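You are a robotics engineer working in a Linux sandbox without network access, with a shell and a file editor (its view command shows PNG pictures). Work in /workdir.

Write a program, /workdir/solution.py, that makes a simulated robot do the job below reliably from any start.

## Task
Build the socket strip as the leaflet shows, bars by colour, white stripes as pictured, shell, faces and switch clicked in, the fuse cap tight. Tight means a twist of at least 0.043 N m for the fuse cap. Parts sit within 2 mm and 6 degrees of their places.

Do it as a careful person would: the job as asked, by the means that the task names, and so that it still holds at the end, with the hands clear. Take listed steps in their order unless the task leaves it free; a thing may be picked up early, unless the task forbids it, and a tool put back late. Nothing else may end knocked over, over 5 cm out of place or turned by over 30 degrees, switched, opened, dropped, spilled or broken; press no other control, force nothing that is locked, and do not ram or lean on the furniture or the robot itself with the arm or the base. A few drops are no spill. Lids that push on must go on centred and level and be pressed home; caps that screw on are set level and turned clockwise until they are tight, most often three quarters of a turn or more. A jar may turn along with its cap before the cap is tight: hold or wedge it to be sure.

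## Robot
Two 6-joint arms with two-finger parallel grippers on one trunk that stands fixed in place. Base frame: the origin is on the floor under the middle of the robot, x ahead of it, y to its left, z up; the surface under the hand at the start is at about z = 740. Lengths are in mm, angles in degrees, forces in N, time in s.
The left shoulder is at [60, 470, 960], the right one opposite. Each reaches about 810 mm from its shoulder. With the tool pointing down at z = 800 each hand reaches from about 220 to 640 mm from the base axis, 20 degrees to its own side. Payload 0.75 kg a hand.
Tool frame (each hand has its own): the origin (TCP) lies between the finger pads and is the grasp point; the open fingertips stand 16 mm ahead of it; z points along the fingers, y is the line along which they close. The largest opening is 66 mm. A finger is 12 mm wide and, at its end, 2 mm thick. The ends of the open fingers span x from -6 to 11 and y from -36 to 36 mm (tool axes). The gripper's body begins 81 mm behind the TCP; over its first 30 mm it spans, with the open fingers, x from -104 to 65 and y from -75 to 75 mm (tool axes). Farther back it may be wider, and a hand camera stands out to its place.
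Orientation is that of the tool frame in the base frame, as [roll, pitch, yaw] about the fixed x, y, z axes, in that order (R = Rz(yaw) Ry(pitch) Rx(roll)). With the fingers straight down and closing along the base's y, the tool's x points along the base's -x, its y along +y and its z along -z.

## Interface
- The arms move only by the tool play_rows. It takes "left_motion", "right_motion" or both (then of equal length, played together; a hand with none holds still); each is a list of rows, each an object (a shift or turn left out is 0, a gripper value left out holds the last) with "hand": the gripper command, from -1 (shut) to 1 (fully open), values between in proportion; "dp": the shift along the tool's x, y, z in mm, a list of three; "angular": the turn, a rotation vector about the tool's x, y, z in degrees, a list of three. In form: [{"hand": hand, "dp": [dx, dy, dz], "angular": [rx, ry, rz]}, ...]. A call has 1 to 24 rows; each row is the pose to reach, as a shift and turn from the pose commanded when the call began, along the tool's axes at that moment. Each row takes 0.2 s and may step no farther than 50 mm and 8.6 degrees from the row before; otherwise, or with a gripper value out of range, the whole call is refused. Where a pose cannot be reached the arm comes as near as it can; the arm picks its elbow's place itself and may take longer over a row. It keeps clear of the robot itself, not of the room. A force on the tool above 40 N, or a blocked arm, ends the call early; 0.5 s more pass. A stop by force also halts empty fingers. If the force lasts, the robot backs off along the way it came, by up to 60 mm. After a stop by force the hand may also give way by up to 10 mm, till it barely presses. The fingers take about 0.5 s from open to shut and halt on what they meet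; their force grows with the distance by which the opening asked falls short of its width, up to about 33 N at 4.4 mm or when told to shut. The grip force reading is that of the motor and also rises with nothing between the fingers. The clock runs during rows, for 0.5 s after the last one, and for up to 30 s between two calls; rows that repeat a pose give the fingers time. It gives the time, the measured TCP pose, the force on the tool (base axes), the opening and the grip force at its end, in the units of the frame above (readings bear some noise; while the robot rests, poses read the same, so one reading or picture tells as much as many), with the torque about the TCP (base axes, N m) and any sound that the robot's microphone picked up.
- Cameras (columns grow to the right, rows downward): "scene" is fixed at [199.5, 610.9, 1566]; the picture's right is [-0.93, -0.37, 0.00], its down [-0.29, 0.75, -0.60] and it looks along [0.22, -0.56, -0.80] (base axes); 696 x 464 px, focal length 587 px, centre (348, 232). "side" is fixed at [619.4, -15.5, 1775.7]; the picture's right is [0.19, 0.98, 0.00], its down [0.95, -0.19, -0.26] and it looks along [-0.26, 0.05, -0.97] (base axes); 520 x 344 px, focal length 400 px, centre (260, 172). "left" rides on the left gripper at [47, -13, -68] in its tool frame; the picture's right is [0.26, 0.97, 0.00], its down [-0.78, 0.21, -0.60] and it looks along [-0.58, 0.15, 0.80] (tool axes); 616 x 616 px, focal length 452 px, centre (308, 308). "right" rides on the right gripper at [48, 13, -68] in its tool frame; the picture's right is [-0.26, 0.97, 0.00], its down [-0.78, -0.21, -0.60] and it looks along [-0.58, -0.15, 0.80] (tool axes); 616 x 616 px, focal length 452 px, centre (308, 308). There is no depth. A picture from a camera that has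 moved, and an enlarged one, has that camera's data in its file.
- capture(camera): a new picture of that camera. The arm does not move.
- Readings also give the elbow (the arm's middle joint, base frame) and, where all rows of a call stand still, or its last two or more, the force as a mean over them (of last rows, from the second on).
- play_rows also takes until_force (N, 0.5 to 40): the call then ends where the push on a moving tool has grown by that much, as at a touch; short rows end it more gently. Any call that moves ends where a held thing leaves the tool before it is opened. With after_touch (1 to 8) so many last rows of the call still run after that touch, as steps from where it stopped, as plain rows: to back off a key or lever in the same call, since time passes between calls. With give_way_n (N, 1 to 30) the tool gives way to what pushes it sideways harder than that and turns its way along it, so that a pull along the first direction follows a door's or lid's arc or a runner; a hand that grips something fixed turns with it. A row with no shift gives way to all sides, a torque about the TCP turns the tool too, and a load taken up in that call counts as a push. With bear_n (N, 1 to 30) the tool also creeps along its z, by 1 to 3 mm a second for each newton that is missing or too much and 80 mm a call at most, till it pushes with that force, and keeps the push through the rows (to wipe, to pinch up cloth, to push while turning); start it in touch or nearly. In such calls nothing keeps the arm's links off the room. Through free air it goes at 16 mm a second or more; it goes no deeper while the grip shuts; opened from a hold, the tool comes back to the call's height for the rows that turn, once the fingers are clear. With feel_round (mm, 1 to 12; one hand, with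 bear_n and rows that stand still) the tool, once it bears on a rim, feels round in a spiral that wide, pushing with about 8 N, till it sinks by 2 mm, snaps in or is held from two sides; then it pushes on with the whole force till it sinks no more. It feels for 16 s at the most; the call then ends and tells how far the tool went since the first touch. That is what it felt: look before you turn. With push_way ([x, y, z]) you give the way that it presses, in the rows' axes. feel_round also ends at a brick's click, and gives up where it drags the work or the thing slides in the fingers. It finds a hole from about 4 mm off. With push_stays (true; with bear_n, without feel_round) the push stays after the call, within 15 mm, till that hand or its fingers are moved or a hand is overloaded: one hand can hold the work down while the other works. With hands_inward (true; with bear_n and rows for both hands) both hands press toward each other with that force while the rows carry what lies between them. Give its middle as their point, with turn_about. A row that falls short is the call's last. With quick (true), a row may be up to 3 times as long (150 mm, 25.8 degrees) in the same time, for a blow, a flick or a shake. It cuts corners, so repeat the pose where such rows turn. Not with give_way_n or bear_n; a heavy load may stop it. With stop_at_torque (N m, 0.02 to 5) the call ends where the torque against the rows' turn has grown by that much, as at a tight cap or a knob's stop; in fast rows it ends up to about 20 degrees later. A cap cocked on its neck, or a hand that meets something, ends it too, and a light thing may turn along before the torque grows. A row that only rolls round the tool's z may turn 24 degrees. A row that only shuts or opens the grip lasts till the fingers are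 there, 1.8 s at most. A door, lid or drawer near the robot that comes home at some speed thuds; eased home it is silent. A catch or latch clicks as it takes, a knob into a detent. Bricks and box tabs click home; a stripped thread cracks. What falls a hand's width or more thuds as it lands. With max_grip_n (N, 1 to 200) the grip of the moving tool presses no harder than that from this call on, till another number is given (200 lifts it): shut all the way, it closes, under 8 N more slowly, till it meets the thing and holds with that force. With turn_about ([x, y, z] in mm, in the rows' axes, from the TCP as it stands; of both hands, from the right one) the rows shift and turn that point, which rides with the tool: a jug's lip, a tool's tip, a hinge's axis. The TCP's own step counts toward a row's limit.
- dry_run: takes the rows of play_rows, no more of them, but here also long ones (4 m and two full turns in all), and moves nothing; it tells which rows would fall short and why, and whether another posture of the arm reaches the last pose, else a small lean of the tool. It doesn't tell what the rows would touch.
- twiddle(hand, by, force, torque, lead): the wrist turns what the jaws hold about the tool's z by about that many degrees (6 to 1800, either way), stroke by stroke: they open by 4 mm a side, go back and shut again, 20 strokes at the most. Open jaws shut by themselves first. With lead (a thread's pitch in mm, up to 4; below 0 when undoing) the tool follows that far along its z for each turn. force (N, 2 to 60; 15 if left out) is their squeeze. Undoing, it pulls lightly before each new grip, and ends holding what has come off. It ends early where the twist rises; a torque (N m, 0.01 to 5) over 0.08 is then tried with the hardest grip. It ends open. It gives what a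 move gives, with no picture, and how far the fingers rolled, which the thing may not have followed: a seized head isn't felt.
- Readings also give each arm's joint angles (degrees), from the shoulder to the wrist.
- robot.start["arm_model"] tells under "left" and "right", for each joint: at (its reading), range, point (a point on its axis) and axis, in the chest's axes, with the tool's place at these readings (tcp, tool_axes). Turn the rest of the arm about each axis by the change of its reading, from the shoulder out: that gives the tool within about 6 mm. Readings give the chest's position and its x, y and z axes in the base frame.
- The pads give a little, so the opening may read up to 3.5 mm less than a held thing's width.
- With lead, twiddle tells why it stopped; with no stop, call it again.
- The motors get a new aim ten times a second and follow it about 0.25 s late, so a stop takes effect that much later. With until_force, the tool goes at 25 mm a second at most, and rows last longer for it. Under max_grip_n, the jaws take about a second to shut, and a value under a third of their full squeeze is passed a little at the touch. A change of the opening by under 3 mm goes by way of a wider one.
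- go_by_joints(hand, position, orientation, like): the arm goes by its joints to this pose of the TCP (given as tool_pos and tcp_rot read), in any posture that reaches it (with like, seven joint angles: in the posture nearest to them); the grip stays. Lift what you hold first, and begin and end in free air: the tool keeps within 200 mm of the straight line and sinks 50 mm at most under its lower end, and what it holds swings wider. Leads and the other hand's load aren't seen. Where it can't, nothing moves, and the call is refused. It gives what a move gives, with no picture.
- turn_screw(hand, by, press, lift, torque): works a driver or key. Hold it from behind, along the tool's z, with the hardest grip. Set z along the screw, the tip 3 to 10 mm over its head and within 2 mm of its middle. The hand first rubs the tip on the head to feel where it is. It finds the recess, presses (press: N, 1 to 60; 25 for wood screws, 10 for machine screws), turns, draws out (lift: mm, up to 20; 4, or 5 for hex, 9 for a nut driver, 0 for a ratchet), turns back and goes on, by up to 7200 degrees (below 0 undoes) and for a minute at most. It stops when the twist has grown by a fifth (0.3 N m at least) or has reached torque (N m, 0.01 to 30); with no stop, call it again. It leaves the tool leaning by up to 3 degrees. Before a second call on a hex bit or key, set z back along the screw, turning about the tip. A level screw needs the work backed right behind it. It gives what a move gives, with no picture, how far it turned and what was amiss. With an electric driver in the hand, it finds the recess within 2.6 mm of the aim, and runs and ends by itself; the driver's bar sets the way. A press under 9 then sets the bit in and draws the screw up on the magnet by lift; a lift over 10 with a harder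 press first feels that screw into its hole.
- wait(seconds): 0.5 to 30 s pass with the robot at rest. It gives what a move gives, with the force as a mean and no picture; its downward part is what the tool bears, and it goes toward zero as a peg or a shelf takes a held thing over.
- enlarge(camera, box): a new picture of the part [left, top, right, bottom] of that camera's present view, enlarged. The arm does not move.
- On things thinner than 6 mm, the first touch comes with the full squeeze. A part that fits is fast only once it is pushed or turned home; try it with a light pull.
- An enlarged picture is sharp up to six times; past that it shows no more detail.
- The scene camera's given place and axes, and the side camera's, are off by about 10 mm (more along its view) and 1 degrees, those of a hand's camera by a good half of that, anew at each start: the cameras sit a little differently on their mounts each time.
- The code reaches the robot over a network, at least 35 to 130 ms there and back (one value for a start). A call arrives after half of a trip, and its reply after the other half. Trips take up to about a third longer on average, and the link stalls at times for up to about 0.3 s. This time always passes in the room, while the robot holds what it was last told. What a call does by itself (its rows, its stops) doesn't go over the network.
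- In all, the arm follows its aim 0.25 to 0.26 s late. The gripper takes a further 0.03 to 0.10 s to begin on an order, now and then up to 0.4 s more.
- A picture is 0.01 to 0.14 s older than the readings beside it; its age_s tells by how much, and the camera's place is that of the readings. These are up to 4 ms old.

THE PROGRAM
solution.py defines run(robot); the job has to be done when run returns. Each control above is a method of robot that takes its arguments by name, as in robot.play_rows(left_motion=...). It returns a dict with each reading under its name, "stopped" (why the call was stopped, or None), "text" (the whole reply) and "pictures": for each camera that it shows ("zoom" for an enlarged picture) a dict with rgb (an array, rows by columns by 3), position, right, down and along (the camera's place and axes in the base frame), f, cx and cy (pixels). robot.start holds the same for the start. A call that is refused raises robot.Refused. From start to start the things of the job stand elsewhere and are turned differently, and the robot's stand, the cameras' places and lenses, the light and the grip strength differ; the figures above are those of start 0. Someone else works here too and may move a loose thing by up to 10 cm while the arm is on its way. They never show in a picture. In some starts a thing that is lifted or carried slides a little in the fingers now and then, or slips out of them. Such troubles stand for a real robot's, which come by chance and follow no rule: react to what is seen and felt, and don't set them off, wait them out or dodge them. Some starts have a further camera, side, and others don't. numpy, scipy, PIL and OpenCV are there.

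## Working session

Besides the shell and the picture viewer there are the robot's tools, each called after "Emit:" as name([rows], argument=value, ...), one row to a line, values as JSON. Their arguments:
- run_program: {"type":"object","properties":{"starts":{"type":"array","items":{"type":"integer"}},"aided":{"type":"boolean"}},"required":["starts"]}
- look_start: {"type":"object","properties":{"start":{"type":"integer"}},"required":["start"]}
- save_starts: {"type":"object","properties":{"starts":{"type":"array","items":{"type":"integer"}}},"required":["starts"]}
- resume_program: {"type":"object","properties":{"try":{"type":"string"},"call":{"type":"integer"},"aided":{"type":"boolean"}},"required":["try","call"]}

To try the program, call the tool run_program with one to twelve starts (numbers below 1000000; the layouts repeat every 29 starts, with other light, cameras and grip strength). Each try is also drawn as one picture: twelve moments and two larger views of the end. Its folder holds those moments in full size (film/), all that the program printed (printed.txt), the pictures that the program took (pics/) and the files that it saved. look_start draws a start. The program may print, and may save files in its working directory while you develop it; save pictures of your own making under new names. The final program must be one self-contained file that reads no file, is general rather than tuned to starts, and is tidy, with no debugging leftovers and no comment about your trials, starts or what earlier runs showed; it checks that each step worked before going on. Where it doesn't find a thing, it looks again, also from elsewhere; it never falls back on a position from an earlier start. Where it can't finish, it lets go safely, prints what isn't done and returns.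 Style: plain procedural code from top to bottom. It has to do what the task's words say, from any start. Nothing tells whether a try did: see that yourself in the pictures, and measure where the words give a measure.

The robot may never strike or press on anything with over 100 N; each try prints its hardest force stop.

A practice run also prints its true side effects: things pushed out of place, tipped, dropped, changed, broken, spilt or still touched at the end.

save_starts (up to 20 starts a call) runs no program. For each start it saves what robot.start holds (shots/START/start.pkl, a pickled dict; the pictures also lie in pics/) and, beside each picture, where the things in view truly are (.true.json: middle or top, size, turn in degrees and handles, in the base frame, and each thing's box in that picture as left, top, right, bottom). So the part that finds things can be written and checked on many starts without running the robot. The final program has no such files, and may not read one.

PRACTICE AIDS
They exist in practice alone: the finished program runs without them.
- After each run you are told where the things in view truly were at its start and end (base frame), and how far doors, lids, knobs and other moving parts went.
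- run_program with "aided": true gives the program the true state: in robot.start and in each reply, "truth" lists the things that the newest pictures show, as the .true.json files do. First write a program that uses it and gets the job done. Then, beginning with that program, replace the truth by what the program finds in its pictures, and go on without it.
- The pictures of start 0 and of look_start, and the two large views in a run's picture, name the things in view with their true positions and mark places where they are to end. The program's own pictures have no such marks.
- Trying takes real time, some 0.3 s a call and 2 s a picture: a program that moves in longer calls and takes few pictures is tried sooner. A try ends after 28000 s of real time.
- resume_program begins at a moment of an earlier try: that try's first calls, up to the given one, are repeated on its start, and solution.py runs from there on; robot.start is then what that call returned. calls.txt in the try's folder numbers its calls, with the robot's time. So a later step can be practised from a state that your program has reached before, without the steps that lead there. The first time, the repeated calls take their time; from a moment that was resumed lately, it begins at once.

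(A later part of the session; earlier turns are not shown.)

```bash
cd /workdir && cat src/90_job.py
```

```text
# ---------------------------------------------------------------------------- the job

# For each part its seat in the lower shell, and how far above that it meets the seat's mouth.
INNER_STEPS = {
    **{colour + " bar": (flat(45, y, 3), 7) for colour, y in GROOVES_Y.items()},
    "inlet": (flat(-119, 0, 3), 19),
    "holder": (flat(FUSE_X, 0, 3), 7),
    "upper": (flat(0, 0, 17), 20.7),
}
OUTER_STEPS = {
    **{"shutter %d" % i: (flat(x, 0, 30.3), 2.7) for i, x in enumerate(SOCKETS_X, 1)},
    **{"face %d" % i: (flat(x, 0, 34), 6) for i, x in enumerate(SOCKETS_X, 1)},
    "fuse": (flat(FUSE_X, 0, 26), 22),
    "switch": (flat(SWITCH_X, 0, 28), 12),
    "cap": (flat(FUSE_X, 0, 48), 10),
}
COVERED = {"upper": (*SLEEVES, "inlet", "holder"), "cap": ("fuse",),
           **{"face %d" % i: ("shutter %d" % i,) for i in (1, 2, 3)}}


def mark_seated(name, seat):
    """From now on the part goes with the strip. The upper shell hides all but the holder."""
    THING[name].update(seat=seat, mishaps=STATE["mishaps"])
    STATE["clicks"] -= THING[name]["kind"] in CLICKING
    set_pose("lower", THING["lower"]["pose"])
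    if name == "upper":
        THING["lower"]["kind"] = "strip"
        for hidden in set(INNER_STEPS) - {"holder"}:
            del THING[hidden]


def discourage(name, plan):
    """Makes the grasp of this plan, and those like it, less welcome."""
    turns = grasps_of(THING[name]["kind"])["pose"][:, :3, :3]
    alike = np.sum(turns * turns[plan["grasp"]], (1, 2)) > 2.7
    failed = THING[name].setdefault("failed", {})
    failed[plan["hand"]] = failed.get(plan["hand"], 0) + alike


def place_strip(steps, gain=3, must=False):
    """Moves the strip if it must go, or these steps become that much easier. Tells whether it did."""
    for _ in range(4):
        plan = strip_plan(steps, must)
        say("strip plan", plan["cost"])
        if plan["cost"] > -gain:
            return False
        try:
            carry("lower", plan)
            return True
        except Trouble as trouble:
            print("Trying again:", trouble)
            STATE["mishaps"] += 1
            free_hands()
            find_flat("lower")
    return False


def plan_for(name, seat):
    """The next move of a part, and whether that takes it to its seat."""
    kind, plan = THING[name]["kind"], direct_plan(name, seat)
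    say(name, "direct", plan["hand"], round(plan["cost"], 1), "t", STATE["reply"]["time_s"])
    if kind == "bar" and np.isinf(plan["cost"]) and not in_rack(name):
        plan = handover_plan(name, seat)
        say("handover", plan["hand"], plan["cost"])
        return (plan, True) if np.isfinite(plan["cost"]) else (fetching_plan(name), False)
    if kind not in ("bar", "upper") and plan["cost"] > (40 if kind == "fuse" else 4):
        staging = stage_plan(name, seat)
        if staging["cost"] + 2 < plan["cost"]:
            return staging, False
    return plan, True


def advance(name, seat, entry):
    """Puts a part in, or makes the next move toward that. Gives its seat once it is home."""
    plan, final = plan_for(name, seat)
    if np.isinf(plan["cost"]):
        if place_strip({name: (seat, entry)}, 1, strip_in_the_way(name)) or shove_free(name):
            return None
        raise Trouble("no grip takes the %s to its seat" % name)
    try:
        if not final:
            return carry(name, plan)
        hand_over(name, plan) if "taker" in plan else pick(name, plan["hand"], plan["grasp"])
        insert(plan.get("taker", plan["hand"]), plan["place"], entry)
        if THING[name]["kind"] in (*CLICKING, "cap") or looks_seated(name, plan["place"]):
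            return plan["place"]
        raise Trouble("the %s is not home" % name)
    except Trouble:
        discourage(name, plan)
        raise


def put_in(name, seat, entry):
    """Takes a part to its seat, by way of other places if need be. After a mishap it is found anew."""
    lost = False
    for _ in range(20):
        try:
            home = recover(name, seat) if lost else advance(name, seat, entry)
            if home is not None:
                return mark_seated(name, home)
            lost = False
        except Trouble as trouble:
            print("Trying again:", trouble)
            if THING[name]["pose"] is None:
                raise
            lost = True
    raise Trouble("the %s could not be put in" % name)


def check_under(cover, steps):
    """Looks again at what this part will hide, if there was a mishap since that went in."""
    for name in COVERED.get(cover, ()):
        thing = THING[name]
        if thing["mishaps"] < STATE["mishaps"] and not looks_seated(name, thing["seat"]):
            print("Trying again: the %s has left its seat" % name)
            seat, thing["seat"] = thing["seat"], None
            home = recover(name, seat)
            put_in(name, *steps[name]) if home is None else mark_seated(name, home)


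def run(robot):
    begin(robot)
    open_steps = [*INNER_STEPS, *OUTER_STEPS]
    try:
        survey()
        checkpoint("survey")
        for steps in (INNER_STEPS, OUTER_STEPS):
            place_strip(steps)
            close_catches()
            for name, (seat, entry) in steps.items():
                check_under(name, steps)
                put_in(name, seat, entry)
                close_catches()
                open_steps.remove(name)
                checkpoint(name)
    except Exception as trouble:
        print("Stopped:", trouble)
        say(__import__("traceback").format_exc())
    with suppress(Exception):
        free_hands()
    for hand in HANDS:
        with suppress(Trouble):
            park(hand)
    print("Not done: " + ", ".join(open_steps) if open_steps else "The socket strip is built.")
```

```bash
cd /workdir && cat src/80_handling.py | head -420
```

```text
# ---------------------------------------------------------------------------- handling


CLICKING = ("upper", "face", "switch")
LEAST_AT_SEAT = {"bar": 0.5, "shutter": 0.48, "inlet": 0.35, "holder": 0.33}
# A part that gets down to this height over its seat has passed the seat's mouth.
HOME_HEIGHT = {"bar": 2.4, "inlet": 3.7, "holder": 3.2, "upper": 5.5, "shutter": 1.1, "face": 3.5,
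               "fuse": 6, "switch": 5.5, "cap": 5.5}
TIGHT = 0.043  # N m


def middle_of(name):
    return apply(THING[name]["pose"], MODEL[THING[name]["kind"]]["mid"])


def radius_of(name):
    model = MODEL[THING[name]["kind"]]
    return norm(model["high"] - model["low"]) / 2


def screens_for(name):
    """The things that may hide a part of this one."""
    held = [arm["held"] for arm in ARM.values()]
    return [(thing["kind"], thing["pose"]) for other, thing in THING.items()
            if other != name and thing["pose"] is not None
            and (other in held or norm(middle_of(other) - middle_of(name)) < radius_of(other) + radius_of(name) + 30)]


def set_pose(name, T):
    """Sets a thing's pose. What is seated in the lower shell goes with it."""
    THING[name]["pose"] = T
    for hand in HANDS:
        if ARM[hand]["held"] == name:
            ARM[hand]["grip"] = inv(tool(hand)) @ T
    for thing in THING.values():
        if thing.get("seat") is not None:
            thing["pose"] = THING["lower"]["pose"] @ thing["seat"]


def refit(name, views, prior, least, guesses=()):
    """Fits a known thing anew, from where it is thought to be. Gives the score, or 0 if it was not seen."""
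    thing = THING[name]
    T, score, _ = best_fit(views, MODEL[thing["kind"]], [thing["pose"], *guesses], prior,
                           screens=screens_for(name), expected=thing["pose"])
    note(name, views[0], T, score, _)
    if score <= least:
        return 0
    set_pose(name, T)
    return score


def sees_strip(view):
    """Brings the strip's pose up to date. If it is not where it was, it is searched for."""
    if refit("lower", [view], belief([2, 2, 0.3], [0.2, 0.2, 0.5]), 0.38):
        return True
    find_flat("lower")
    return False


def holds(hand):
    """Whether the opening suits the held part. In a grip askew it may have turned to a thinner side."""
    arm = ARM[hand]
    if not arm["held"]:
        return False
    least = max(arm["held_width"] - 3, arm["held_width"] / 2) if arm["watched"] else 1
    return least < arm["width"] < arm["held_width"] + 3


def close_view(hand, name):
    return snap(hand, middle_of(name), max(radius_of(name) + 10, 45))


def fit_in_hand(hand, view, grip, doubt, usual, changes):
    """Fits the held part, which can only shift along the pads and turn about the closing axis.

    If it shows less clearly than usual, these changes (sideways, up, turn) are tried as well.
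    """
    T, model = view["tool"], MODEL[THING[ARM[hand]["held"]]["kind"]]
    level = unit(np.cross(T[:3, 1], Z))
    axes = np.c_[level, T[:3, 1], np.cross(level, T[:3, 1])]
    prior = belief([doubt[0], 0.4, doubt[1]], [0.7, 3, 0.7], axes)
    U, score, _ = fit([view], model, T @ grip, prior, WIDE[:5])
    if score < 0.75 * usual:
        steps = [np.r_[axes @ [side, 0, up * np.sign(axes[2, 2])], turn * T[:3, 1]] for side, up, turn in changes]
        guesses = [nudged(T @ grip, step, apply(T, 13 * Z)) for step in steps]
        other, value, _ = best_fit([view], model, guesses, prior, stages=WIDE[:5])
        if value > 1.2 * score + 0.03:
            U, score = other, value
    return inv(T) @ U, score


def look_in_hand(hand):
    """Makes sure that the part is still held, and finds how far it has slid or turned."""
    arm = ARM[hand]
    name, grip = arm["held"], arm["grip"]
    if not holds(hand):
        raise Trouble("the %s slipped from the fingers" % name)
    if not arm["watched"]:
        return
    view, hull = close_view(hand, name), hull_of(THING[name]["kind"])
    changes = [(0, up, turn) for up in (2, 0, -3, -6) for turn in range(-18, 19, 6)]
    now, score = fit_in_hand(hand, view, grip, (0.3, 2), arm["clearness"], changes)
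    change = norm(apply(now, hull) - apply(grip, hull), axis=1).max()
    say("   in hand", round(arm["clearness"], 2), round(score, 2), "change", change.round(1), (now @ inv(grip) @ [0, 0, 13, 1])[:3] - 13 * Z, turn_of(now @ inv(grip)))
    note(name, view, view["tool"] @ now, score, np.eye(6))
    if score < 0.4 * arm["clearness"]:
        raise Trouble("the %s does not sit in the fingers as it should" % name)
    if change > 1:
        arm["grip"] = now
        THING[name]["pose"] = tool(hand) @ now


def rise(hand, height, grip=None):
    return follow(hand, straight(hand, tool(hand), moved(tool(hand), height * Z), 5), grip)


def sight_part(hand, name):
    """Fits the part under the hand anew, and tells how clearly it shows."""
    view, T = close_view(hand, name), THING[name]["pose"]
    prior = belief([3, 3, 0.4 + slant(hand, view["tool"]) / 30], [1, 1, 4])
    if any(arm["held"] == name for arm in ARM.values()):
        prior = belief(6, 4)
    least = 0.38 if name in ("lower", "upper") else 0.2
    score = refit(name, [view], prior, least, [moved(T, 4 * way) for way in (X, -X, Y, -Y)])
    if not score:
        raise Trouble("the %s is not where it was" % name)
    return score


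def above(name, index):
    return moved(THING[name]["pose"] @ grasps_of(THING[name]["kind"])["pose"][index], 38 * Z)


def take_hold(name, hand, index):
    """Grips the part that lies under the hand."""
    arm, thing = ARM[hand], THING[name]
    grasp, width, opening, release, cost = (grasps_of(thing["kind"])[key][index]
                                            for key in ("pose", "width", "opening", "release", "cost"))
    opening = widest_opening(name, thing["pose"] @ grasp, width, opening)
    for _ in range(5):
        clearness = sight_part(hand, name)
        goal = thing["pose"] @ grasp
        depth = apply(thing["pose"], hull_of(thing["kind"]))[:, 2].max() - apply(goal, 16 * Z)[2]
        settle(hand, moved(goal, (depth + 7) * Z), 1.5, opening)
        if sink(hand, goal) and error_at(hand, goal)[2] > 1.3:
            follow(hand, straight(hand, tool(hand), moved(goal, -1.2 * Z), 2.5))
        error = error_at(hand, goal) @ goal[:3, :3]
        say("   at grasp", error, round(opening - width))
        if abs(error[0]) < 2.5 and abs(error[1]) < 3 and -1.3 < error[2] < 3:
            break
        rise(hand, max(depth + 10, 38) - error_at(hand, goal)[2])
    else:
        raise Trouble("the fingers do not get round the %s" % name)
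    if cost >= ASKEW:
        set_grip(hand, 0, max_grip_n=5)
    set_grip(hand, 0, max_grip_n=20 if cost >= ASKEW else 200)
    say("   closed", arm["width"], width, error_at(hand, goal))
    miss = error_at(hand, goal) @ goal[:3, :3] * [1, 0, 1]
    arm.update(held=name, grasp=index, grip=moved(inv(grasp), -miss), release=release, origin=thing["pose"],
               watched=cost < ASKEW, held_width=width - (cost < ASKEW))
    if not holds(hand):
        arm["release"] = max(opening, arm["width"] + 4)
        let_go(hand)
        raise Trouble("the fingers did not close on the %s" % name)
    if arm["watched"]:
        view, doubt = close_view(hand, name), 0.2 + slant(hand, goal) / 30
        changes = [(side, up * doubt, 0) for side in (-6, -3, 0, 3, 6) for up in (-2, 0, 2)]
        arm["grip"], arm["clearness"] = fit_in_hand(hand, view, arm["grip"], (2, doubt), clearness, changes)
        note(name, view, view["tool"] @ arm["grip"], arm["clearness"], np.eye(6))


def pick(name, hand, index):
    bring(hand, above(name, index))
    take_hold(name, hand, index)
    if not rise(hand, 30) or not holds(hand):
        raise Trouble("the %s slipped from the fingers" % name)


def hand_over(name, plan):
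    giver, taker = plan["hand"], plan["taker"]
    pick(name, giver, plan["grasp"])
    travel(giver, plan["shown"])
    travel(taker, above(name, plan["second"]), 66)
    take_hold(name, taker, plan["second"])
    ARM[giver]["held"] = None
    set_grip(giver, 40)
    follow(giver, straight(giver, tool(giver), tool(giver) @ pose(-70 * Z), 10))
    ARM[taker]["origin"] = ARM[giver]["origin"]


def let_go(hand):
    relax(hand)
    ARM[hand]["held"] = None
    set_grip(hand, ARM[hand]["release"])
    rise(hand, 35)
    set_grip(hand, 66)


def dive(hand, place, height):
    """Lifts the held part a little and lowers it to this height over the place.

    A bar dips one end into its groove, slides to the groove's end and is laid down from there.
    """
    poses = [moved(place, (height + 9) * Z), moved(place, height * Z)]
    if THING[ARM[hand]["held"]]["kind"] == "bar":
        lean = pose(-75 * X, about(1, -3)) @ pose(75 * X)
        poses = [place @ pose([x, 0, z]) @ lean for x, z in ((2.5, 11), (2.5, 2), (-1.5, 1.5))]
        poses.append(place @ pose([-0.7, 0, -2]))
    poses = [T @ inv(ARM[hand]["grip"]) for T in poses]
    path = straight(hand, tool(hand), poses[0], 10)
    path.append(path[-1])
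    for start, end in zip(poses, poses[1:]):
        path += straight(hand, start, end, 2)
    follow(hand, path)


def lower_in(hand, place, entry, tries=8):
    """Lowers the held part into its seat with light touches. Tells whether it went in.

    Where it catches, it is lifted and tried at the likeliest place that has not yet failed.
    """
    grip, kind = ARM[hand]["grip"], THING[ARM[hand]["held"]]["kind"]
    goal, point = place @ inv(grip), apply(grip, np.array([FUSE_X, 0, 10]) * (kind == "upper"))
    offsets = np.dstack([*np.mgrid[-3:3.1:0.2, -3:3.1:0.2], np.zeros((31, 31))])
    odds = np.exp(-0.5 * np.sum((offsets @ goal[:3, :2] / [1.0, 0.7]) ** 2, 2))
    home = HOME_HEIGHT[kind]
    follow(hand, straight(hand, tool(hand), moved(goal, (entry + 30) * Z), 15))
    settle(hand, moved(goal, (entry + 3) * Z), 1.0, point=point)
    drift, level = np.zeros(3), entry
    for _ in range(tries):
        target = offsets.reshape(-1, 3)[ndimage.gaussian_filter(odds, 3).argmax()]
        dive(hand, moved(place, target - drift), level - 4.5)
        error = error_at(hand, goal, point)
        say("   peck", target @ place[:3, :3], error @ place[:3, :3], force(hand))
        while home - 1.5 < error[2] < level - 2.5 and kind != "bar":
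            level = error[2]
            follow(hand, straight(hand, tool(hand), moved(goal, target - drift + max(level - 5, -3) * Z), 2))
            error = error_at(hand, goal, point)
            say("      on", error @ place[:3, :3], force(hand))
        if not holds(hand):
            raise Trouble("the %s slipped from the fingers" % ARM[hand]["held"])
        if error[2] <= home or (kind in CLICKING and STATE["clicks"] > 0):
            return True
        level = min(error[2] + 1, entry)
        odds *= 1 - 0.6 * np.exp(-np.sum((offsets - error)[..., :2] ** 2, 2) / 0.8)
        drift += 0.3 * (error - target) * [1, 1, 0]
    return False


def clear_fingertips(hand):
    """If the fingertips stand on the shell beside a part in its seat, grips that part higher up."""
    arm, strip = ARM[hand], THING["lower"]
    name, top = arm["held"], strip["pose"][2, 3] + MODEL["strip"]["high"][2]
    if strip["kind"] == "strip" and apply(tool(hand), hand_points(arm["width"]))[:, 2].min() < top + 0.7:
        say("   regrip")
        place, arm["held"] = THING[name]["pose"], None
        relax(hand)
        set_grip(hand, arm["release"])
        rise(hand, 4)
        set_grip(hand, 0)
        arm["held"] = name
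        set_pose(name, place)


def click_home(hand):
    """Presses the held part down, harder and harder, and tells whether its catch was heard.

    In between it is turned to and fro a little, so that an end that rests on the rim drops in.
    """
    for newtons in (8, 14, 20):
        if STATE["clicks"] < 1:
            clear_fingertips(hand)
        if STATE["clicks"] < 1:
            press(hand, 16 * Z, newtons)
            say("   press", newtons, tool(hand)[:3, 3], force(hand))
        if STATE["clicks"] < 1 and newtons < 20:
            middle, T = ARM[hand]["aim"], tool(hand)
            turns = 1.8 * np.sin(np.radians(np.arange(20, 361, 20)))
            swung = joints_for(hand, pose(T[:3, 3], about(2, turns) @ T[:3, :3])) - ARM[hand]["q"]
            play(hand, middle + swung)
            say("   swung", tool(hand)[:3, 3], force(hand))
    return STATE["clicks"] > 0


def twist(hand, readings):
    """The torque against the wrist's clockwise turn, as the mean of some readings."""
    replies = [rest() for _ in range(readings)]
    return -np.mean([read_pose(reply, hand)[:3, 2] @ reply[hand + "_wrist_torque"] for reply in replies])


def screw_down(hand, place):
    """Turns the cap stroke by stroke until the twist has risen. Tells whether it did.

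    The grip is so light that the fingers slip on the tight cap and spare its thread.
    """
    clockwise, idle = -SIDE[hand] * np.eye(6)[5], []
    ARM[hand]["held"] = None
    q = joints_for(hand, downward(place[:3, 3] + 22 * Z))
    q[5] = -120 * clockwise[5]
    goal = true_pose(hand, q)
    for stroke in range(8):
        relax(hand)
        set_grip(hand, 27)
        follow(hand, [joints_for(hand, moved(goal, 3 * Z))])
        settle(hand, goal, 1.0)
        set_grip(hand, 0, max_grip_n=20)
        if abs(ARM[hand]["width"] - ARM[hand]["held_width"]) > 3:
            return False
        follow(hand, straight(hand, tool(hand), moved(goal, -(2.5 + stroke / 4) * Z), 2))
        for _ in range(6):
            play(hand, ARM[hand]["aim"] + np.arange(8, 41, 8)[:, None] * clockwise)
            now = twist(hand, 2)
            say("   twist", stroke, round(1000 * now), error_at(hand, goal), force(hand), ARM[hand]["width"])
            if len(idle) > 3 and now > np.median(idle) + 0.035:
                extra = twist(hand, 10) - np.median(idle)
                say("   extra", round(1000 * extra))
                if extra > TIGHT + 0.015:
                    return True
            idle.append(now)
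    return False


def stand_off(hand, seat, entry):
    """A pose near the seat from which the strip shows best past the fingers and the part."""
    arm, strip = ARM[hand], THING["lower"]
    kind, place = THING[arm["held"]]["kind"], strip["pose"] @ seat
    view, options = snap_blank(hand), []
    for shift in [0 * X] + [far * about(2, a)[:, 0] for a in range(0, 360, 30) for far in (50, 100)]:
        T = moved(place @ inv(arm["grip"]), shift + (entry + 50) * Z)
        if within_range(joints_for(hand, T), 2) and body_gap(T) > 12:
            view["camera"] = T @ mount(hand)
            P, _, normal, W = edges_in_view(view, MODEL[strip["kind"]], strip["pose"], [(kind, T @ arm["grip"])])
            J = pixel_slopes(view, P, normal, place[:3, 3])[:, [0, 1, 5]] / [1, 1, radius_of(arm["held"]) / 57]
            doubt = np.sqrt(np.trace(inv(J.T @ (J * W[:, None]) + 0.01 * np.eye(3))))
            options.append((doubt + norm(shift) / 4000 + 0.3 / np.sqrt(W.sum() + 1), T))
    if not options:
        raise OutOfReach("the seat of the %s is out of reach" % arm["held"])
    return min(options, key=lambda option: option[0])[1]


def set_down(hand, place):
    """Puts the held thing on the table; a bar or the fuse goes back into its stand."""
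    arm = ARM[hand]
    name = arm["held"]
    bring(hand, moved(place @ inv(arm["grip"]), 45 * Z))
    look_in_hand(hand)
    goal = place @ inv(arm["grip"])
    if THING[name]["kind"] in ("bar", "fuse") and place[2, 2] > 0.9:
        lower_in(hand, place, 7 if name in SLEEVES else 11)
    else:
        settle(hand, moved(goal, 6 * Z), 2)
        sink(hand, moved(goal, -1.5 * Z))
    set_pose(name, place)
    let_go(hand)


def carry(name, plan):
    """Moves a thing to another place on the board, and looks how it has come to lie."""
    say("carry", name, plan["hand"], round(plan["cost"], 1), plan["place"][:3, 3], yaw_of(plan["place"]).round(), "tilt", angle_between(plan["place"][2, :3], Z).round())
    pick(name, plan["hand"], plan["grasp"])
    set_down(plan["hand"], plan["place"])
    if name == "lower":
        sees_strip(snap(plan["hand"]))
    elif plan["place"][2, 2] < 0.999 or not ARM[plan["hand"]]["watched"]:
        find_again(name)


def insert(hand, seat, entry):
    """Puts the held part into its seat, clicks it in if it has a catch, and lets go."""
    arm = ARM[hand]
    name = arm["held"]
    for _ in range(4):
        bring(hand, stand_off(hand, seat, entry))
        look_in_hand(hand)
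        if not sees_strip(snap(hand)):
            continue
        place = THING["lower"]["pose"] @ seat
        if not within_range(joints_for(hand, place @ inv(arm["grip"])), 1):
            break
        if lower_in(hand, place, entry) and (THING[name]["kind"] not in CLICKING or click_home(hand)):
            THING[name]["pose"] = place
            tight = name != "cap" or screw_down(hand, place)
            let_go(hand)
            if not tight:
                raise Trouble("the cap is not tight")
            return
        rise(hand, entry + 15)
    raise Trouble("the %s does not go in" % name)


def seat_views(name, seat, count):
    """Close views of a seat from several sides, each tied to the strip as it shows in it."""
    strip, views = THING["lower"], []
    for _ in range(count + 2):
        point = apply(strip["pose"] @ seat, MODEL[THING[name]["kind"]]["mid"])
        across = strip["pose"][:3, 1] * (-1) ** len(views)
        view = look_at(point, radius_of(name) + 45, Z + 0.5 * across, unlike=views, distance=210)
        if sees_strip(view):
            view["over strip"] = inv(strip["pose"]) @ view["camera"]
            views.append(view)
        if len(views) == count:
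            break
    return [dict(view, camera=strip["pose"] @ view["over strip"]) for view in views]


def find_at_seat(name, seat):
    """Looks for the part in or over its seat. Gives the height of its highest corner over its place."""
    thing, views = THING[name], seat_views(name, seat, 2)
    kind, place = thing["kind"], THING["lower"]["pose"] @ seat
    thing["pose"], hull, found = place, hull_of(kind), []
    tips = np.degrees(3 / np.ptp(hull, axis=0)[1::-1].clip(15))
    steps = [(0, 0, z, 0, 0, 0) for z in (0, 3, 6, 9)]
    steps += [np.r_[0, 0, 1.5, tips * way, 0] for way in ((1, 0), (-1, 0), (0, 1), (0, -1))]
    for step in steps:
        guess = place @ nudged(np.eye(4), np.array(step), np.zeros(3))
        T, score, _ = fit(views, MODEL[kind], guess, belief(1.5, 3), NARROW, screens_for(name))
        match = np.mean([colour_match(view, kind, paint_of(name), T) for view in views])
        found.append((score + match - 0.02 * bool(found), T))
    value, T = max(found, key=lambda pair: pair[0])
    gap = (apply(T, hull) - apply(place, hull))[:, 2].max()
```

```bash
cd /workdir && sed -n 420,520p src/80_handling.py; echo -----; sed -n '/^def take_in/,/^def settle/p' src/30_arms.py; sed -n '/^def relax/,/^def press/p' src/30_arms.py | head -40
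```

```text
    gap = (apply(T, hull) - apply(place, hull))[:, 2].max()
    for view in views:
        note(name, view, T, value, np.eye(6))
    say("   gap", np.round([100 * v for v, _ in found]), gap.round(1))
    if value < LEAST_AT_SEAT.get(kind, 0.28):
        return np.inf
    thing["pose"] = T
    return gap


def looks_seated(name, seat):
    """A doubtful first look is followed by two more."""
    gap = find_at_seat(name, seat)
    return gap < 1.1 or np.median([gap, find_at_seat(name, seat), find_at_seat(name, seat)]) < 1.7


def free_hands():
    """Puts back what a hand still holds, and lifts the hands clear."""
    rest()
    for hand in HANDS:
        arm = ARM[hand]
        for _ in range(3):
            if holds(hand):
                with suppress(Trouble):
                    set_down(hand, spare_place(hand))
                arm["watched"] = False
        if tool(hand)[2, 3] < BOARD_Z + 90:
            arm["release"] = arm["width"] + 4
            let_go(hand)
        arm["held"] = None


def fasten_in_place(name, seat):
    """Clicks in or tightens a part that lies in its seat, without lifting it."""
    fields = heights([name])
    plan = cheapest(best_of(pick_costs(hand, name, fields) + seat_costs(hand, THING[name]["kind"], seat[None], fields),
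                            hand, [seat]) for hand in HANDS)
    if np.isinf(plan["cost"]):
        return False
    hand = plan["hand"]
    bring(hand, above(name, plan["grasp"]))
    take_hold(name, hand, plan["grasp"])
    fast = screw_down(hand, THING["lower"]["pose"] @ seat) if name == "cap" else click_home(hand)
    let_go(hand)
    return fast or (name != "cap" and find_at_seat(name, seat) < 1.0)


def press_on(spot):
    """Presses this spot of the strip down with shut fingers."""
    strip = THING["lower"]["pose"]
    plan = fingertip_plan([apply(strip, spot + 5 * Z)], heights())
    if np.isinf(plan["cost"]):
        return
    hand = plan["hand"]
    bring(hand, moved(plan["place"], 50 * Z))
    if sees_strip(snap(hand)):
        goal = THING["lower"]["pose"] @ inv(strip) @ plan["place"]
        settle(hand, goal, 1.5, 0)
        sink(hand, moved(goal, -6 * Z))
        press(hand, 16 * Z, 14)
        relax(hand)
        rise(hand, 50)


def shove_free(name):
    """Pushes a hemmed-in part to where it has more room. Tells whether there was a way to do so."""
    plan = shoving_plan(name)
    if np.isinf(plan["cost"]):
        return False
    hand, goal = plan["hand"], plan["place"]
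    say("shove", name, hand, plan["cost"], plan["way"], goal[:3, 3])
    bring(hand, moved(goal, 55 * Z))
    settle(hand, moved(goal, 25 * Z), 1.5, 0)
    if sink(hand, goal):
        learn(hand, goal)
        follow(hand, straight(hand, goal, moved(goal, plan["way"]), 3))
        set_pose(name, moved(THING[name]["pose"], plan["way"]))
    rise(hand, 55)
    find_again(name)
    return True


def close_catches():
    """If a catch was heard to open, presses the shell, the faces and the switch until it closes."""
    spots = [np.array([-34, 0, 40])]
    spots += [apply(thing["seat"], MODEL[thing["kind"]]["high"] * Z) for thing in THING.values()
              if thing["kind"] in CLICKING and thing.get("seat") is not None]
    for spot in spots * 2:
        if STATE["clicks"] < 0 and THING["lower"]["kind"] == "strip":
            say("press on", spot)
            with suppress(Trouble):
                press_on(spot)
    STATE["clicks"] = 0


def recover(name, seat):
    """Frees the hands and finds the part anew. Gives its seat if it has got home after all."""
    free_hands()
    STATE["mishaps"] += 1
    kind, strip = THING[name]["kind"], THING["lower"]["pose"]
    seat = min(alike_seats(kind, seat), key=lambda T: norm(turn_of(strip @ T @ inv(THING[name]["pose"]))))
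-----
def take_in(reply, active=None):
    """Keeps a reply's readings, and counts the catches heard to close less those heard to open.

    After a stop the moving arm is aimed at where it stands.
    """
    STATE["reply"], text = reply, reply.get("text", "")
    STATE["clicks"] += text.count("snap") + text.count("click") - text.count("pop")
    for hand in HANDS:
        arm = ARM[hand]
        arm["q"] = joints_at(hand, read_pose(reply, hand))
        arm["width"] = reply[hand + "_gripper_width"]
        if hand == active and reply["stopped"]:
            arm["aim"] = arm["q"].copy()
        elif hand == active and "out of reach" in text:
            arm["aim"] = arm["q"] - trailing(arm["q"], np.zeros(6))
        if arm["held"]:
            THING[arm["held"]]["pose"] = tool(hand) @ arm["grip"]
    if active and ARM[active]["held"] and "left the tool" in (reply["stopped"] or ""):
        name, ARM[active]["held"] = ARM[active]["held"], None
        raise Trouble("the %s slipped from the fingers" % name)
    return reply


def trailing(q, way):
    """How far joints that move this way (-1 to 1) stay off their aim, by weight and friction."""
    upper, fore, roll, pitch = np.radians([q[1] + 11, q[1] + q[2], q[3], q[4]])
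    hand = np.sin(fore) * np.cos(pitch) + np.cos(fore) * np.sin(pitch) * np.cos(roll)
    load = np.array([1, np.sin(upper), np.sin(fore), hand])
    sag = [0, load @ [0.26, 0.95, 0.55, 0.14], load @ [0.04, 0, 0.46, 0.08],
           -0.4 * np.sin(fore) * np.sin(roll) * np.sin(pitch),
           0.38 * (np.sin(fore) * np.cos(roll) * np.cos(pitch) + np.cos(fore) * np.sin(pitch)), 0]
    friction = [0.24, load @ [0.31, 0.47, 0.11, 0.08], 0.45, 0.15, 0.15, 0.22]
    return np.array(sag) - way * np.array(friction)


def play(hand, aims, grip=None, **options):
    """Plays one row for each of these joint aims."""
    arm = ARM[hand]
    back = inv(pose_at(hand, arm["aim"]))
    rows = []
    for aim in aims:
        step = back @ pose_at(hand, aim)
        rows.append({"dp": step[:3, 3].tolist(), "angular": turn_of(step).tolist()})
        if grip is not None:
            rows[-1]["hand"] = float(np.clip(grip / 33 - 1, -1, 1))
    try:
        reply = STATE["robot"].play_rows(**{hand + "_motion": rows}, **options)
    except STATE["robot"].Refused as refusal:
        raise Trouble("a move of the %s arm was refused: %s" % (hand, refusal))
    arm["aim"] = np.array(aims[-1])
    return take_in(reply, hand)


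def aims_along(hand, path):
    """The joint aims that make the joints pass through these readings despite their friction."""
    aims, last, way = [], ARM[hand]["q"], np.zeros(6)
    for q in path:
        moving = np.abs(q - last) > 0.05
        way = np.where(moving, np.sign(q - last), way)
        last = np.where(moving, q, last)
        aims.append(q - trailing(q, way) - ARM[hand]["bias"])
    return aims


def follow(hand, path, grip=None, **options):
    """Moves through these joint readings, one row each. Tells whether it was not stopped."""
    aims = [ARM[hand]["aim"]]
    for aim in aims_along(hand, path):
        step = inv(pose_at(hand, aims[-1])) @ pose_at(hand, aim)
        count = int(max(norm(step[:3, 3]) / 46, norm(turn_of(step)) / 8.2)) + 1
        aims += list(np.linspace(aims[-1], aim, count + 1)[1:])
    for first in range(1, len(aims), 20):
        reply = play(hand, aims[first:first + 20], grip, **options)
        if reply["stopped"] or "robot's body" in reply["text"]:
            return False
    return True


def straight(hand, start, end, pace):
    """Joint readings along a straight line of the tool, in steps of at most pace."""
    turn = turn_of(end @ inv(start))
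    shift = end[:3, 3] - start[:3, 3]
    count = int(max(norm(shift) / pace, norm(turn) / min(7, pace))) + 1
    u = np.arange(1, count + 1)[:, None] / count
    return list(joints_for(hand, pose(start[:3, 3] + u * shift, rotation(u * turn) @ start[:3, :3])))


def rest(seconds=0.5):
    return take_in(STATE["robot"].wait(seconds=seconds))


def error_at(hand, goal, point=16 * Z):
    """How far this point of the tool is from where it would be at the goal."""
    return apply(tool(hand), point) - apply(goal, point)


def descend(hand, goal, rise, grip=None, **options):
    """Comes down slowly to the pose from straight above it, and learns from what it misses."""
    top = moved(goal, rise * Z)
    path = straight(hand, tool(hand), top, 10)
    return follow(hand, path + path[-1:] + straight(hand, top, goal, 2.5), grip, **options)


def learn(hand, goal, gain=0.6):
    ARM[hand]["bias"] = ARM[hand]["bias"] + gain * np.clip(ARM[hand]["q"] - joints_for(hand, goal), -1, 1)


def settle(hand, goal, tolerance, grip=None, point=16 * Z):
def relax(hand):
    """Aims the arm just below where it stands, so that it hardly presses and does not pull."""
    follow(hand, [joints_for(hand, moved(tool(hand), -0.8 * Z))] * 2)


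def press(hand, point, newtons):
```

```bash
cd /workdir && grep -n "dump face 3" runs/048_start63/log.txt; sed -n '/dump face 3/,$p' runs/048_start63/log.txt | head -120
```

```text
283:dump face 3 t 1048.4
dump face 3 t 1048.4
fuse direct left 3.2 t 1048.4
  [126] sight_part fuse 0.44 [ 0.3 -0.1  0.1] [-0.2 -0.3 -0. ] sd [0.4 0.1 2.3]
   at grasp [ 0.2  0.1 -0.5] 20
   closed 4.6 6.0 [-0.4  0.8  0.8]
  [127] pick fuse 0.43 [0.7 0.1 0.1] [-0.7 -0.6 -0.1] sd [1. 1. 1.]
   in hand 0.43 0.39 change 0.6 [ 0.1 -0.4 -0.2] [ 0.1 -0.8  0. ]
  [128] insert fuse 0.39 [ 0.2 -0.3  0.2] [-0.3 -0.6 -0. ] sd [1. 1. 1.]
  [129] sees_strip lower 0.81 [-0.7 -1.   0.1] [ 0.1 -0.   0. ] sd [0.4 0.2 0.8]
   peck [0. 0. 0.] [ 0.   0.6 17.1] [0.4 0.2 1.3]
      on [ 0.3  1.1 10.9] [-0.8 -1.5  0.8]
      on [0.6 0.3 5. ] [ 1.1 -0.6  1.5]
      on [0.2 0.1 0.9] [-1.2 -0.1  2.6]
  [130] sees_strip lower 0.66 [ 0.3  0.  -0.1] [-0.  -0.2  0. ] sd [0.2 0.1 0.6]
  [131] sees_strip lower 0.65 [-0.5  0.3 -0.2] [-0.1 -0.1 -0.1] sd [0.2 0.1 0.5]
  [132] looks_seated fuse 0.27 [ 1.  -0.4 -0.7] [-0.5  0.7 -0. ] sd [1. 1. 1.]
  [133] looks_seated fuse 0.27 [ 1.  -0.4 -0.7] [-0.5  0.7 -0. ] sd [1. 1. 1.]
   gap [27. 22. 16. 15.  4.  7.  8.  7.] -0.6
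  [134] sees_strip lower 0.72 [ 0.5 -0.2  0. ] [ 0.1 -0.1  0.1] sd [0.2 0.1 0.6]
  [135] sees_strip lower 0.67 [-0.5 -0.  -0. ] [ 0.   0.1 -0.1] sd [0.2 0.1 0.5]
  [136] looks_seated fuse 0.28 [ 1.1 -0.3 -0.8] [-0.   0.9  0. ] sd [1. 1. 1.]
  [137] looks_seated fuse 0.28 [ 1.1 -0.3 -0.8] [-0.   0.9  0. ] sd [1. 1. 1.]
   gap [28. 18.  9.  9.  6.  9.  9.  5.] -0.7
  [138] sees_strip lower 0.72 [ 0.6  0.  -0. ] [ 0.  -0.1  0.1] sd [0.1 0.1 0.6]
  [139] sees_strip lower 0.68 [-0.4  0.2 -0.1] [-0.   0.1 -0.1] sd [0.2 0.1 0.5]
  [140] looks_seated fuse 0.29 [ 1.1 -0.4 -0.8] [-0.4  0.9 -0. ] sd [1. 1. 1.]
  [141] looks_seated fuse 0.29 [ 1.1 -0.4 -0.8] [-0.4  0.9 -0. ] sd [1. 1. 1.]
   gap [29. 18. 13. 14.  5.  9.  8. 10.] -0.8
Trying again: the fuse is not home
  [142] sees_strip lower 0.72 [ 0.3 -0.  -0. ] [ 0.  -0.1  0. ] sd [0.2 0.1 0.6]
  [143] sees_strip lower 0.66 [-0.4 -0.1 -0.2] [-0.1  0.1 -0.1] sd [0.2 0.1 0.5]
  [144] recover fuse 0.21 [ 1.1 -0.5 -0.6] [1.3 1.2 0. ] sd [1. 1. 1.]
  [145] recover fuse 0.21 [ 1.1 -0.5 -0.6] [1.3 1.2 0. ] sd [1. 1. 1.]
   gap [21. 20. 11.  9.  4.  7.  8.  6.] -0.5
  [146] find_again block 0.46 [-0.2  0.1  0. ] [ 0.   0.  -0.7] sd [1. 1. 1.]
  [147] find_again fuse 0.07 [0. 0. 0.] [ 0. -0. -0.] sd [1. 1. 1.]
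fuse in block 0.07 0.0
examine fuse 0.09 [366.9 178.7 791.8] tilt 90.0 -80.0
examine fuse 0.07 [367.1 177.7 790.3] tilt 90.0 10.0
examine fuse 0.03 [362.6  91.9 791.1] tilt 90.0 -170.0
examine fuse 0.13 [389.8 181.7 790.8] tilt 90.0 -80.0
examine fuse 0.12 [389.5 182.2 791.8] tilt 90.0 -80.0
  [148] find_parts fuse 0.12 [0. 0. 0.] [ 0. -0. -0.] sd [1. 1. 1.]
fuse direct left 21.1 t 1193.7
  [149] sight_part fuse 0.35 [-0.6  5.8  0.2] [-0.   0.   0.2] sd [2.  0.6 1.5]
   at grasp [-0.4 -1.1 -0.8] 20
   closed 0.2 6.0 [ 0.5 -2.   1.2]
Trying again: the fingers did not close on the fuse
  [150] find_again block 0.47 [ 0.   0.1 -0. ] [ 0.  0. -0.] sd [1. 1. 1.]
  [151] find_again fuse 0.08 [0. 0. 0.] [-0. -0.  0.] sd [1. 1. 1.]
fuse in block 0.08 0.0
examine fuse 0.09 [359.1 156.  789. ] tilt 90.0 -170.0
examine fuse 0.05 [352.4 157.6 791. ] tilt 90.0 -170.0
examine fuse 0.11 [408.2 163.9 791.6] tilt 90.0 10.0
examine fuse 0.09 [408.2 163.9 791.6] tilt 90.0 -170.0
  [152] find_parts fuse 0.09 [0. 0. 0.] [ 0. -0.  0.] sd [1. 1. 1.]
fuse direct left 23.7 t 1279.0
  [153] sight_part fuse 0.36 [6.5 1.5 0.2] [-0.1 -0.  -0. ] sd [0.6 2.7 2.2]
   at grasp [-0.5  1.2 -0.9] 20
   closed 0.0 6.0 [ 2.  -0.4  0.7]
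Trying again: the fingers did not close on the fuse
  [154] find_again block 0.55 [-0.1 -1.2 -0. ] [-0. -0.  0.] sd [1. 1. 1.]
  [155] find_again fuse 0.05 [0. 0. 0.] [ 0. -0. -0.] sd [1. 1. 1.]
fuse in block 0.05 0.0
examine fuse 0.07 [407.3 164.8 790.8] tilt 90.0 10.0
examine fuse 0.08 [408.4 164.6 792.1] tilt 90.0 -170.0
examine fuse 0.11 [370.4 171.4 790.7] tilt 90.0 -80.0
examine fuse 0.11 [370.5 171.4 790.8] tilt 90.0 -80.0
  [156] find_parts fuse 0.11 [0. 0. 0.] [-0.  0.  0.] sd [1. 1. 1.]
fuse direct left 29.8 t 1367.9
  [157] sight_part fuse 0.36 [-0.8  6.   0.4] [ 0.  -0.   0.2] sd [3.5 1.2 2.8]
   at grasp [-0.4  1.1  0.3] 20
   closed 0.0 6.0 [-1.8  1.9 -1.5]
Trying again: the fingers did not close on the fuse
  [158] find_again block 0.80 [75.2 96.9 -0. ] [0.  0.  9.8] sd [1. 1. 1.]
  [159] find_again fuse 0.07 [0. 0. 0.] [0. 0. 0.] sd [1. 1. 1.]
fuse in block 0.07 0.34
examine fuse 0.08 [370.7 162.  789.7] tilt 90.0 10.0
examine fuse 0.1 [370.7 162.  789.2] tilt 90.0 11.0
  [160] find_parts fuse 0.10 [0. 0. 0.] [-0. -0.  0.] sd [1. 1. 1.]
fuse direct left inf t 1428.3
carry fuse left 14.4 [340.  56. 754.] 90.0 tilt 90.0
  [161] sight_part fuse 0.12 [-1.8  6.2 -0. ] [-0.   0.   2.7] sd [ 2.8  1.4 10.5]
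Trying again: the fuse is not where it was
  [162] find_again block 0.67 [ -1.1 -13.2   0. ] [-0.  0.  0.] sd [1. 1. 1.]
  [163] find_again fuse 0.02 [0. 0. 0.] [ 0. -0. -0.] sd [1. 1. 1.]
fuse in block 0.02 0.0
examine fuse 0.02 [357.7 151.9 792.4] tilt 38.0 -71.0
examine fuse 0.12 [408.7 156.6 791.5] tilt 90.0 10.0
examine fuse 0.12 [408.9 155.6 791.3] tilt 90.0 -170.0
  [164] find_parts fuse 0.12 [0. 0. 0.] [-0.  0.  0.] sd [1. 1. 1.]
fuse direct left 32.5 t 1505.1
  [165] sight_part fuse 0.37 [ 0.8 -1.1  0.5] [ 0.   0.  -0.1] sd [2.5 6.9 5.8]
   at grasp [-0.7  0.3 -0.4] 20
   closed 0.0 6.0 [ 0.6  0.7 -0.1]
Trying again: the fingers did not close on the fuse
  [166] find_again block 0.67 [-0.3  0.6  0. ] [-0.   0.  -0.1] sd [1. 1. 1.]
  [167] find_again fuse 0.07 [0. 0. 0.] [-0. -0. -0.] sd [1. 1. 1.]
fuse in block 0.07 0.25
examine fuse 0.11 [409.2 155.6 791.1] tilt 90.0 -170.0
examine fuse 0.1 [409.7 155.5 788.7] tilt 90.0 10.0
  [168] find_parts fuse 0.10 [0. 0. 0.] [-0. -0.  0.] sd [1. 1. 1.]
fuse direct left inf t 1571.8
carry fuse left 17.4 [350.   6. 754.] 180.0 tilt 90.0
  [169] sight_part fuse 0.33 [-0.6 -0.7  0. ] [0.  0.  0.1] sd [2.8 2.1 8.9]
   at grasp [0.7 0.3 0.2] 20
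   closed 0.1 6.0 [ 0.8 -0.2  1. ]
Trying again: the fingers did not close on the fuse
  [170] find_again block 0.52 [-1.1  3.1  0. ] [-0.   0.   0.7] sd [1. 1. 1.]
  [171] find_again fuse 0.05 [0. 0. 0.] [ 0. -0. -0.] sd [1. 1. 1.]
fuse in block 0.05 0.0
examine fuse 0.11 [406.4 158.  791.4] tilt 90.0 -169.0
examine fuse 0.11 [406.8 155.5 791.2] tilt 90.0 11.0
  [172] find_parts fuse 0.11 [0. 0. 0.] [-0. -0. -0.] sd [1. 1. 1.]
fuse direct left 25.2 t 1643.9
  [173] sight_part fuse 0.37 [ 0.4 -0.1  0.2] [-0.1 -0.  -0.2] sd [ 4.2 11.2  9. ]
   at grasp [-1.6  1.1  0.2] 20
   closed 0.0 6.0 [ 1.9 -0.8  0.9]
Trying again: the fingers did not close on the fuse
  [174] find_again block 0.68 [ 0.5 -3.4  0. ] [-0.   0.   0.1] sd [1. 1. 1.]
```

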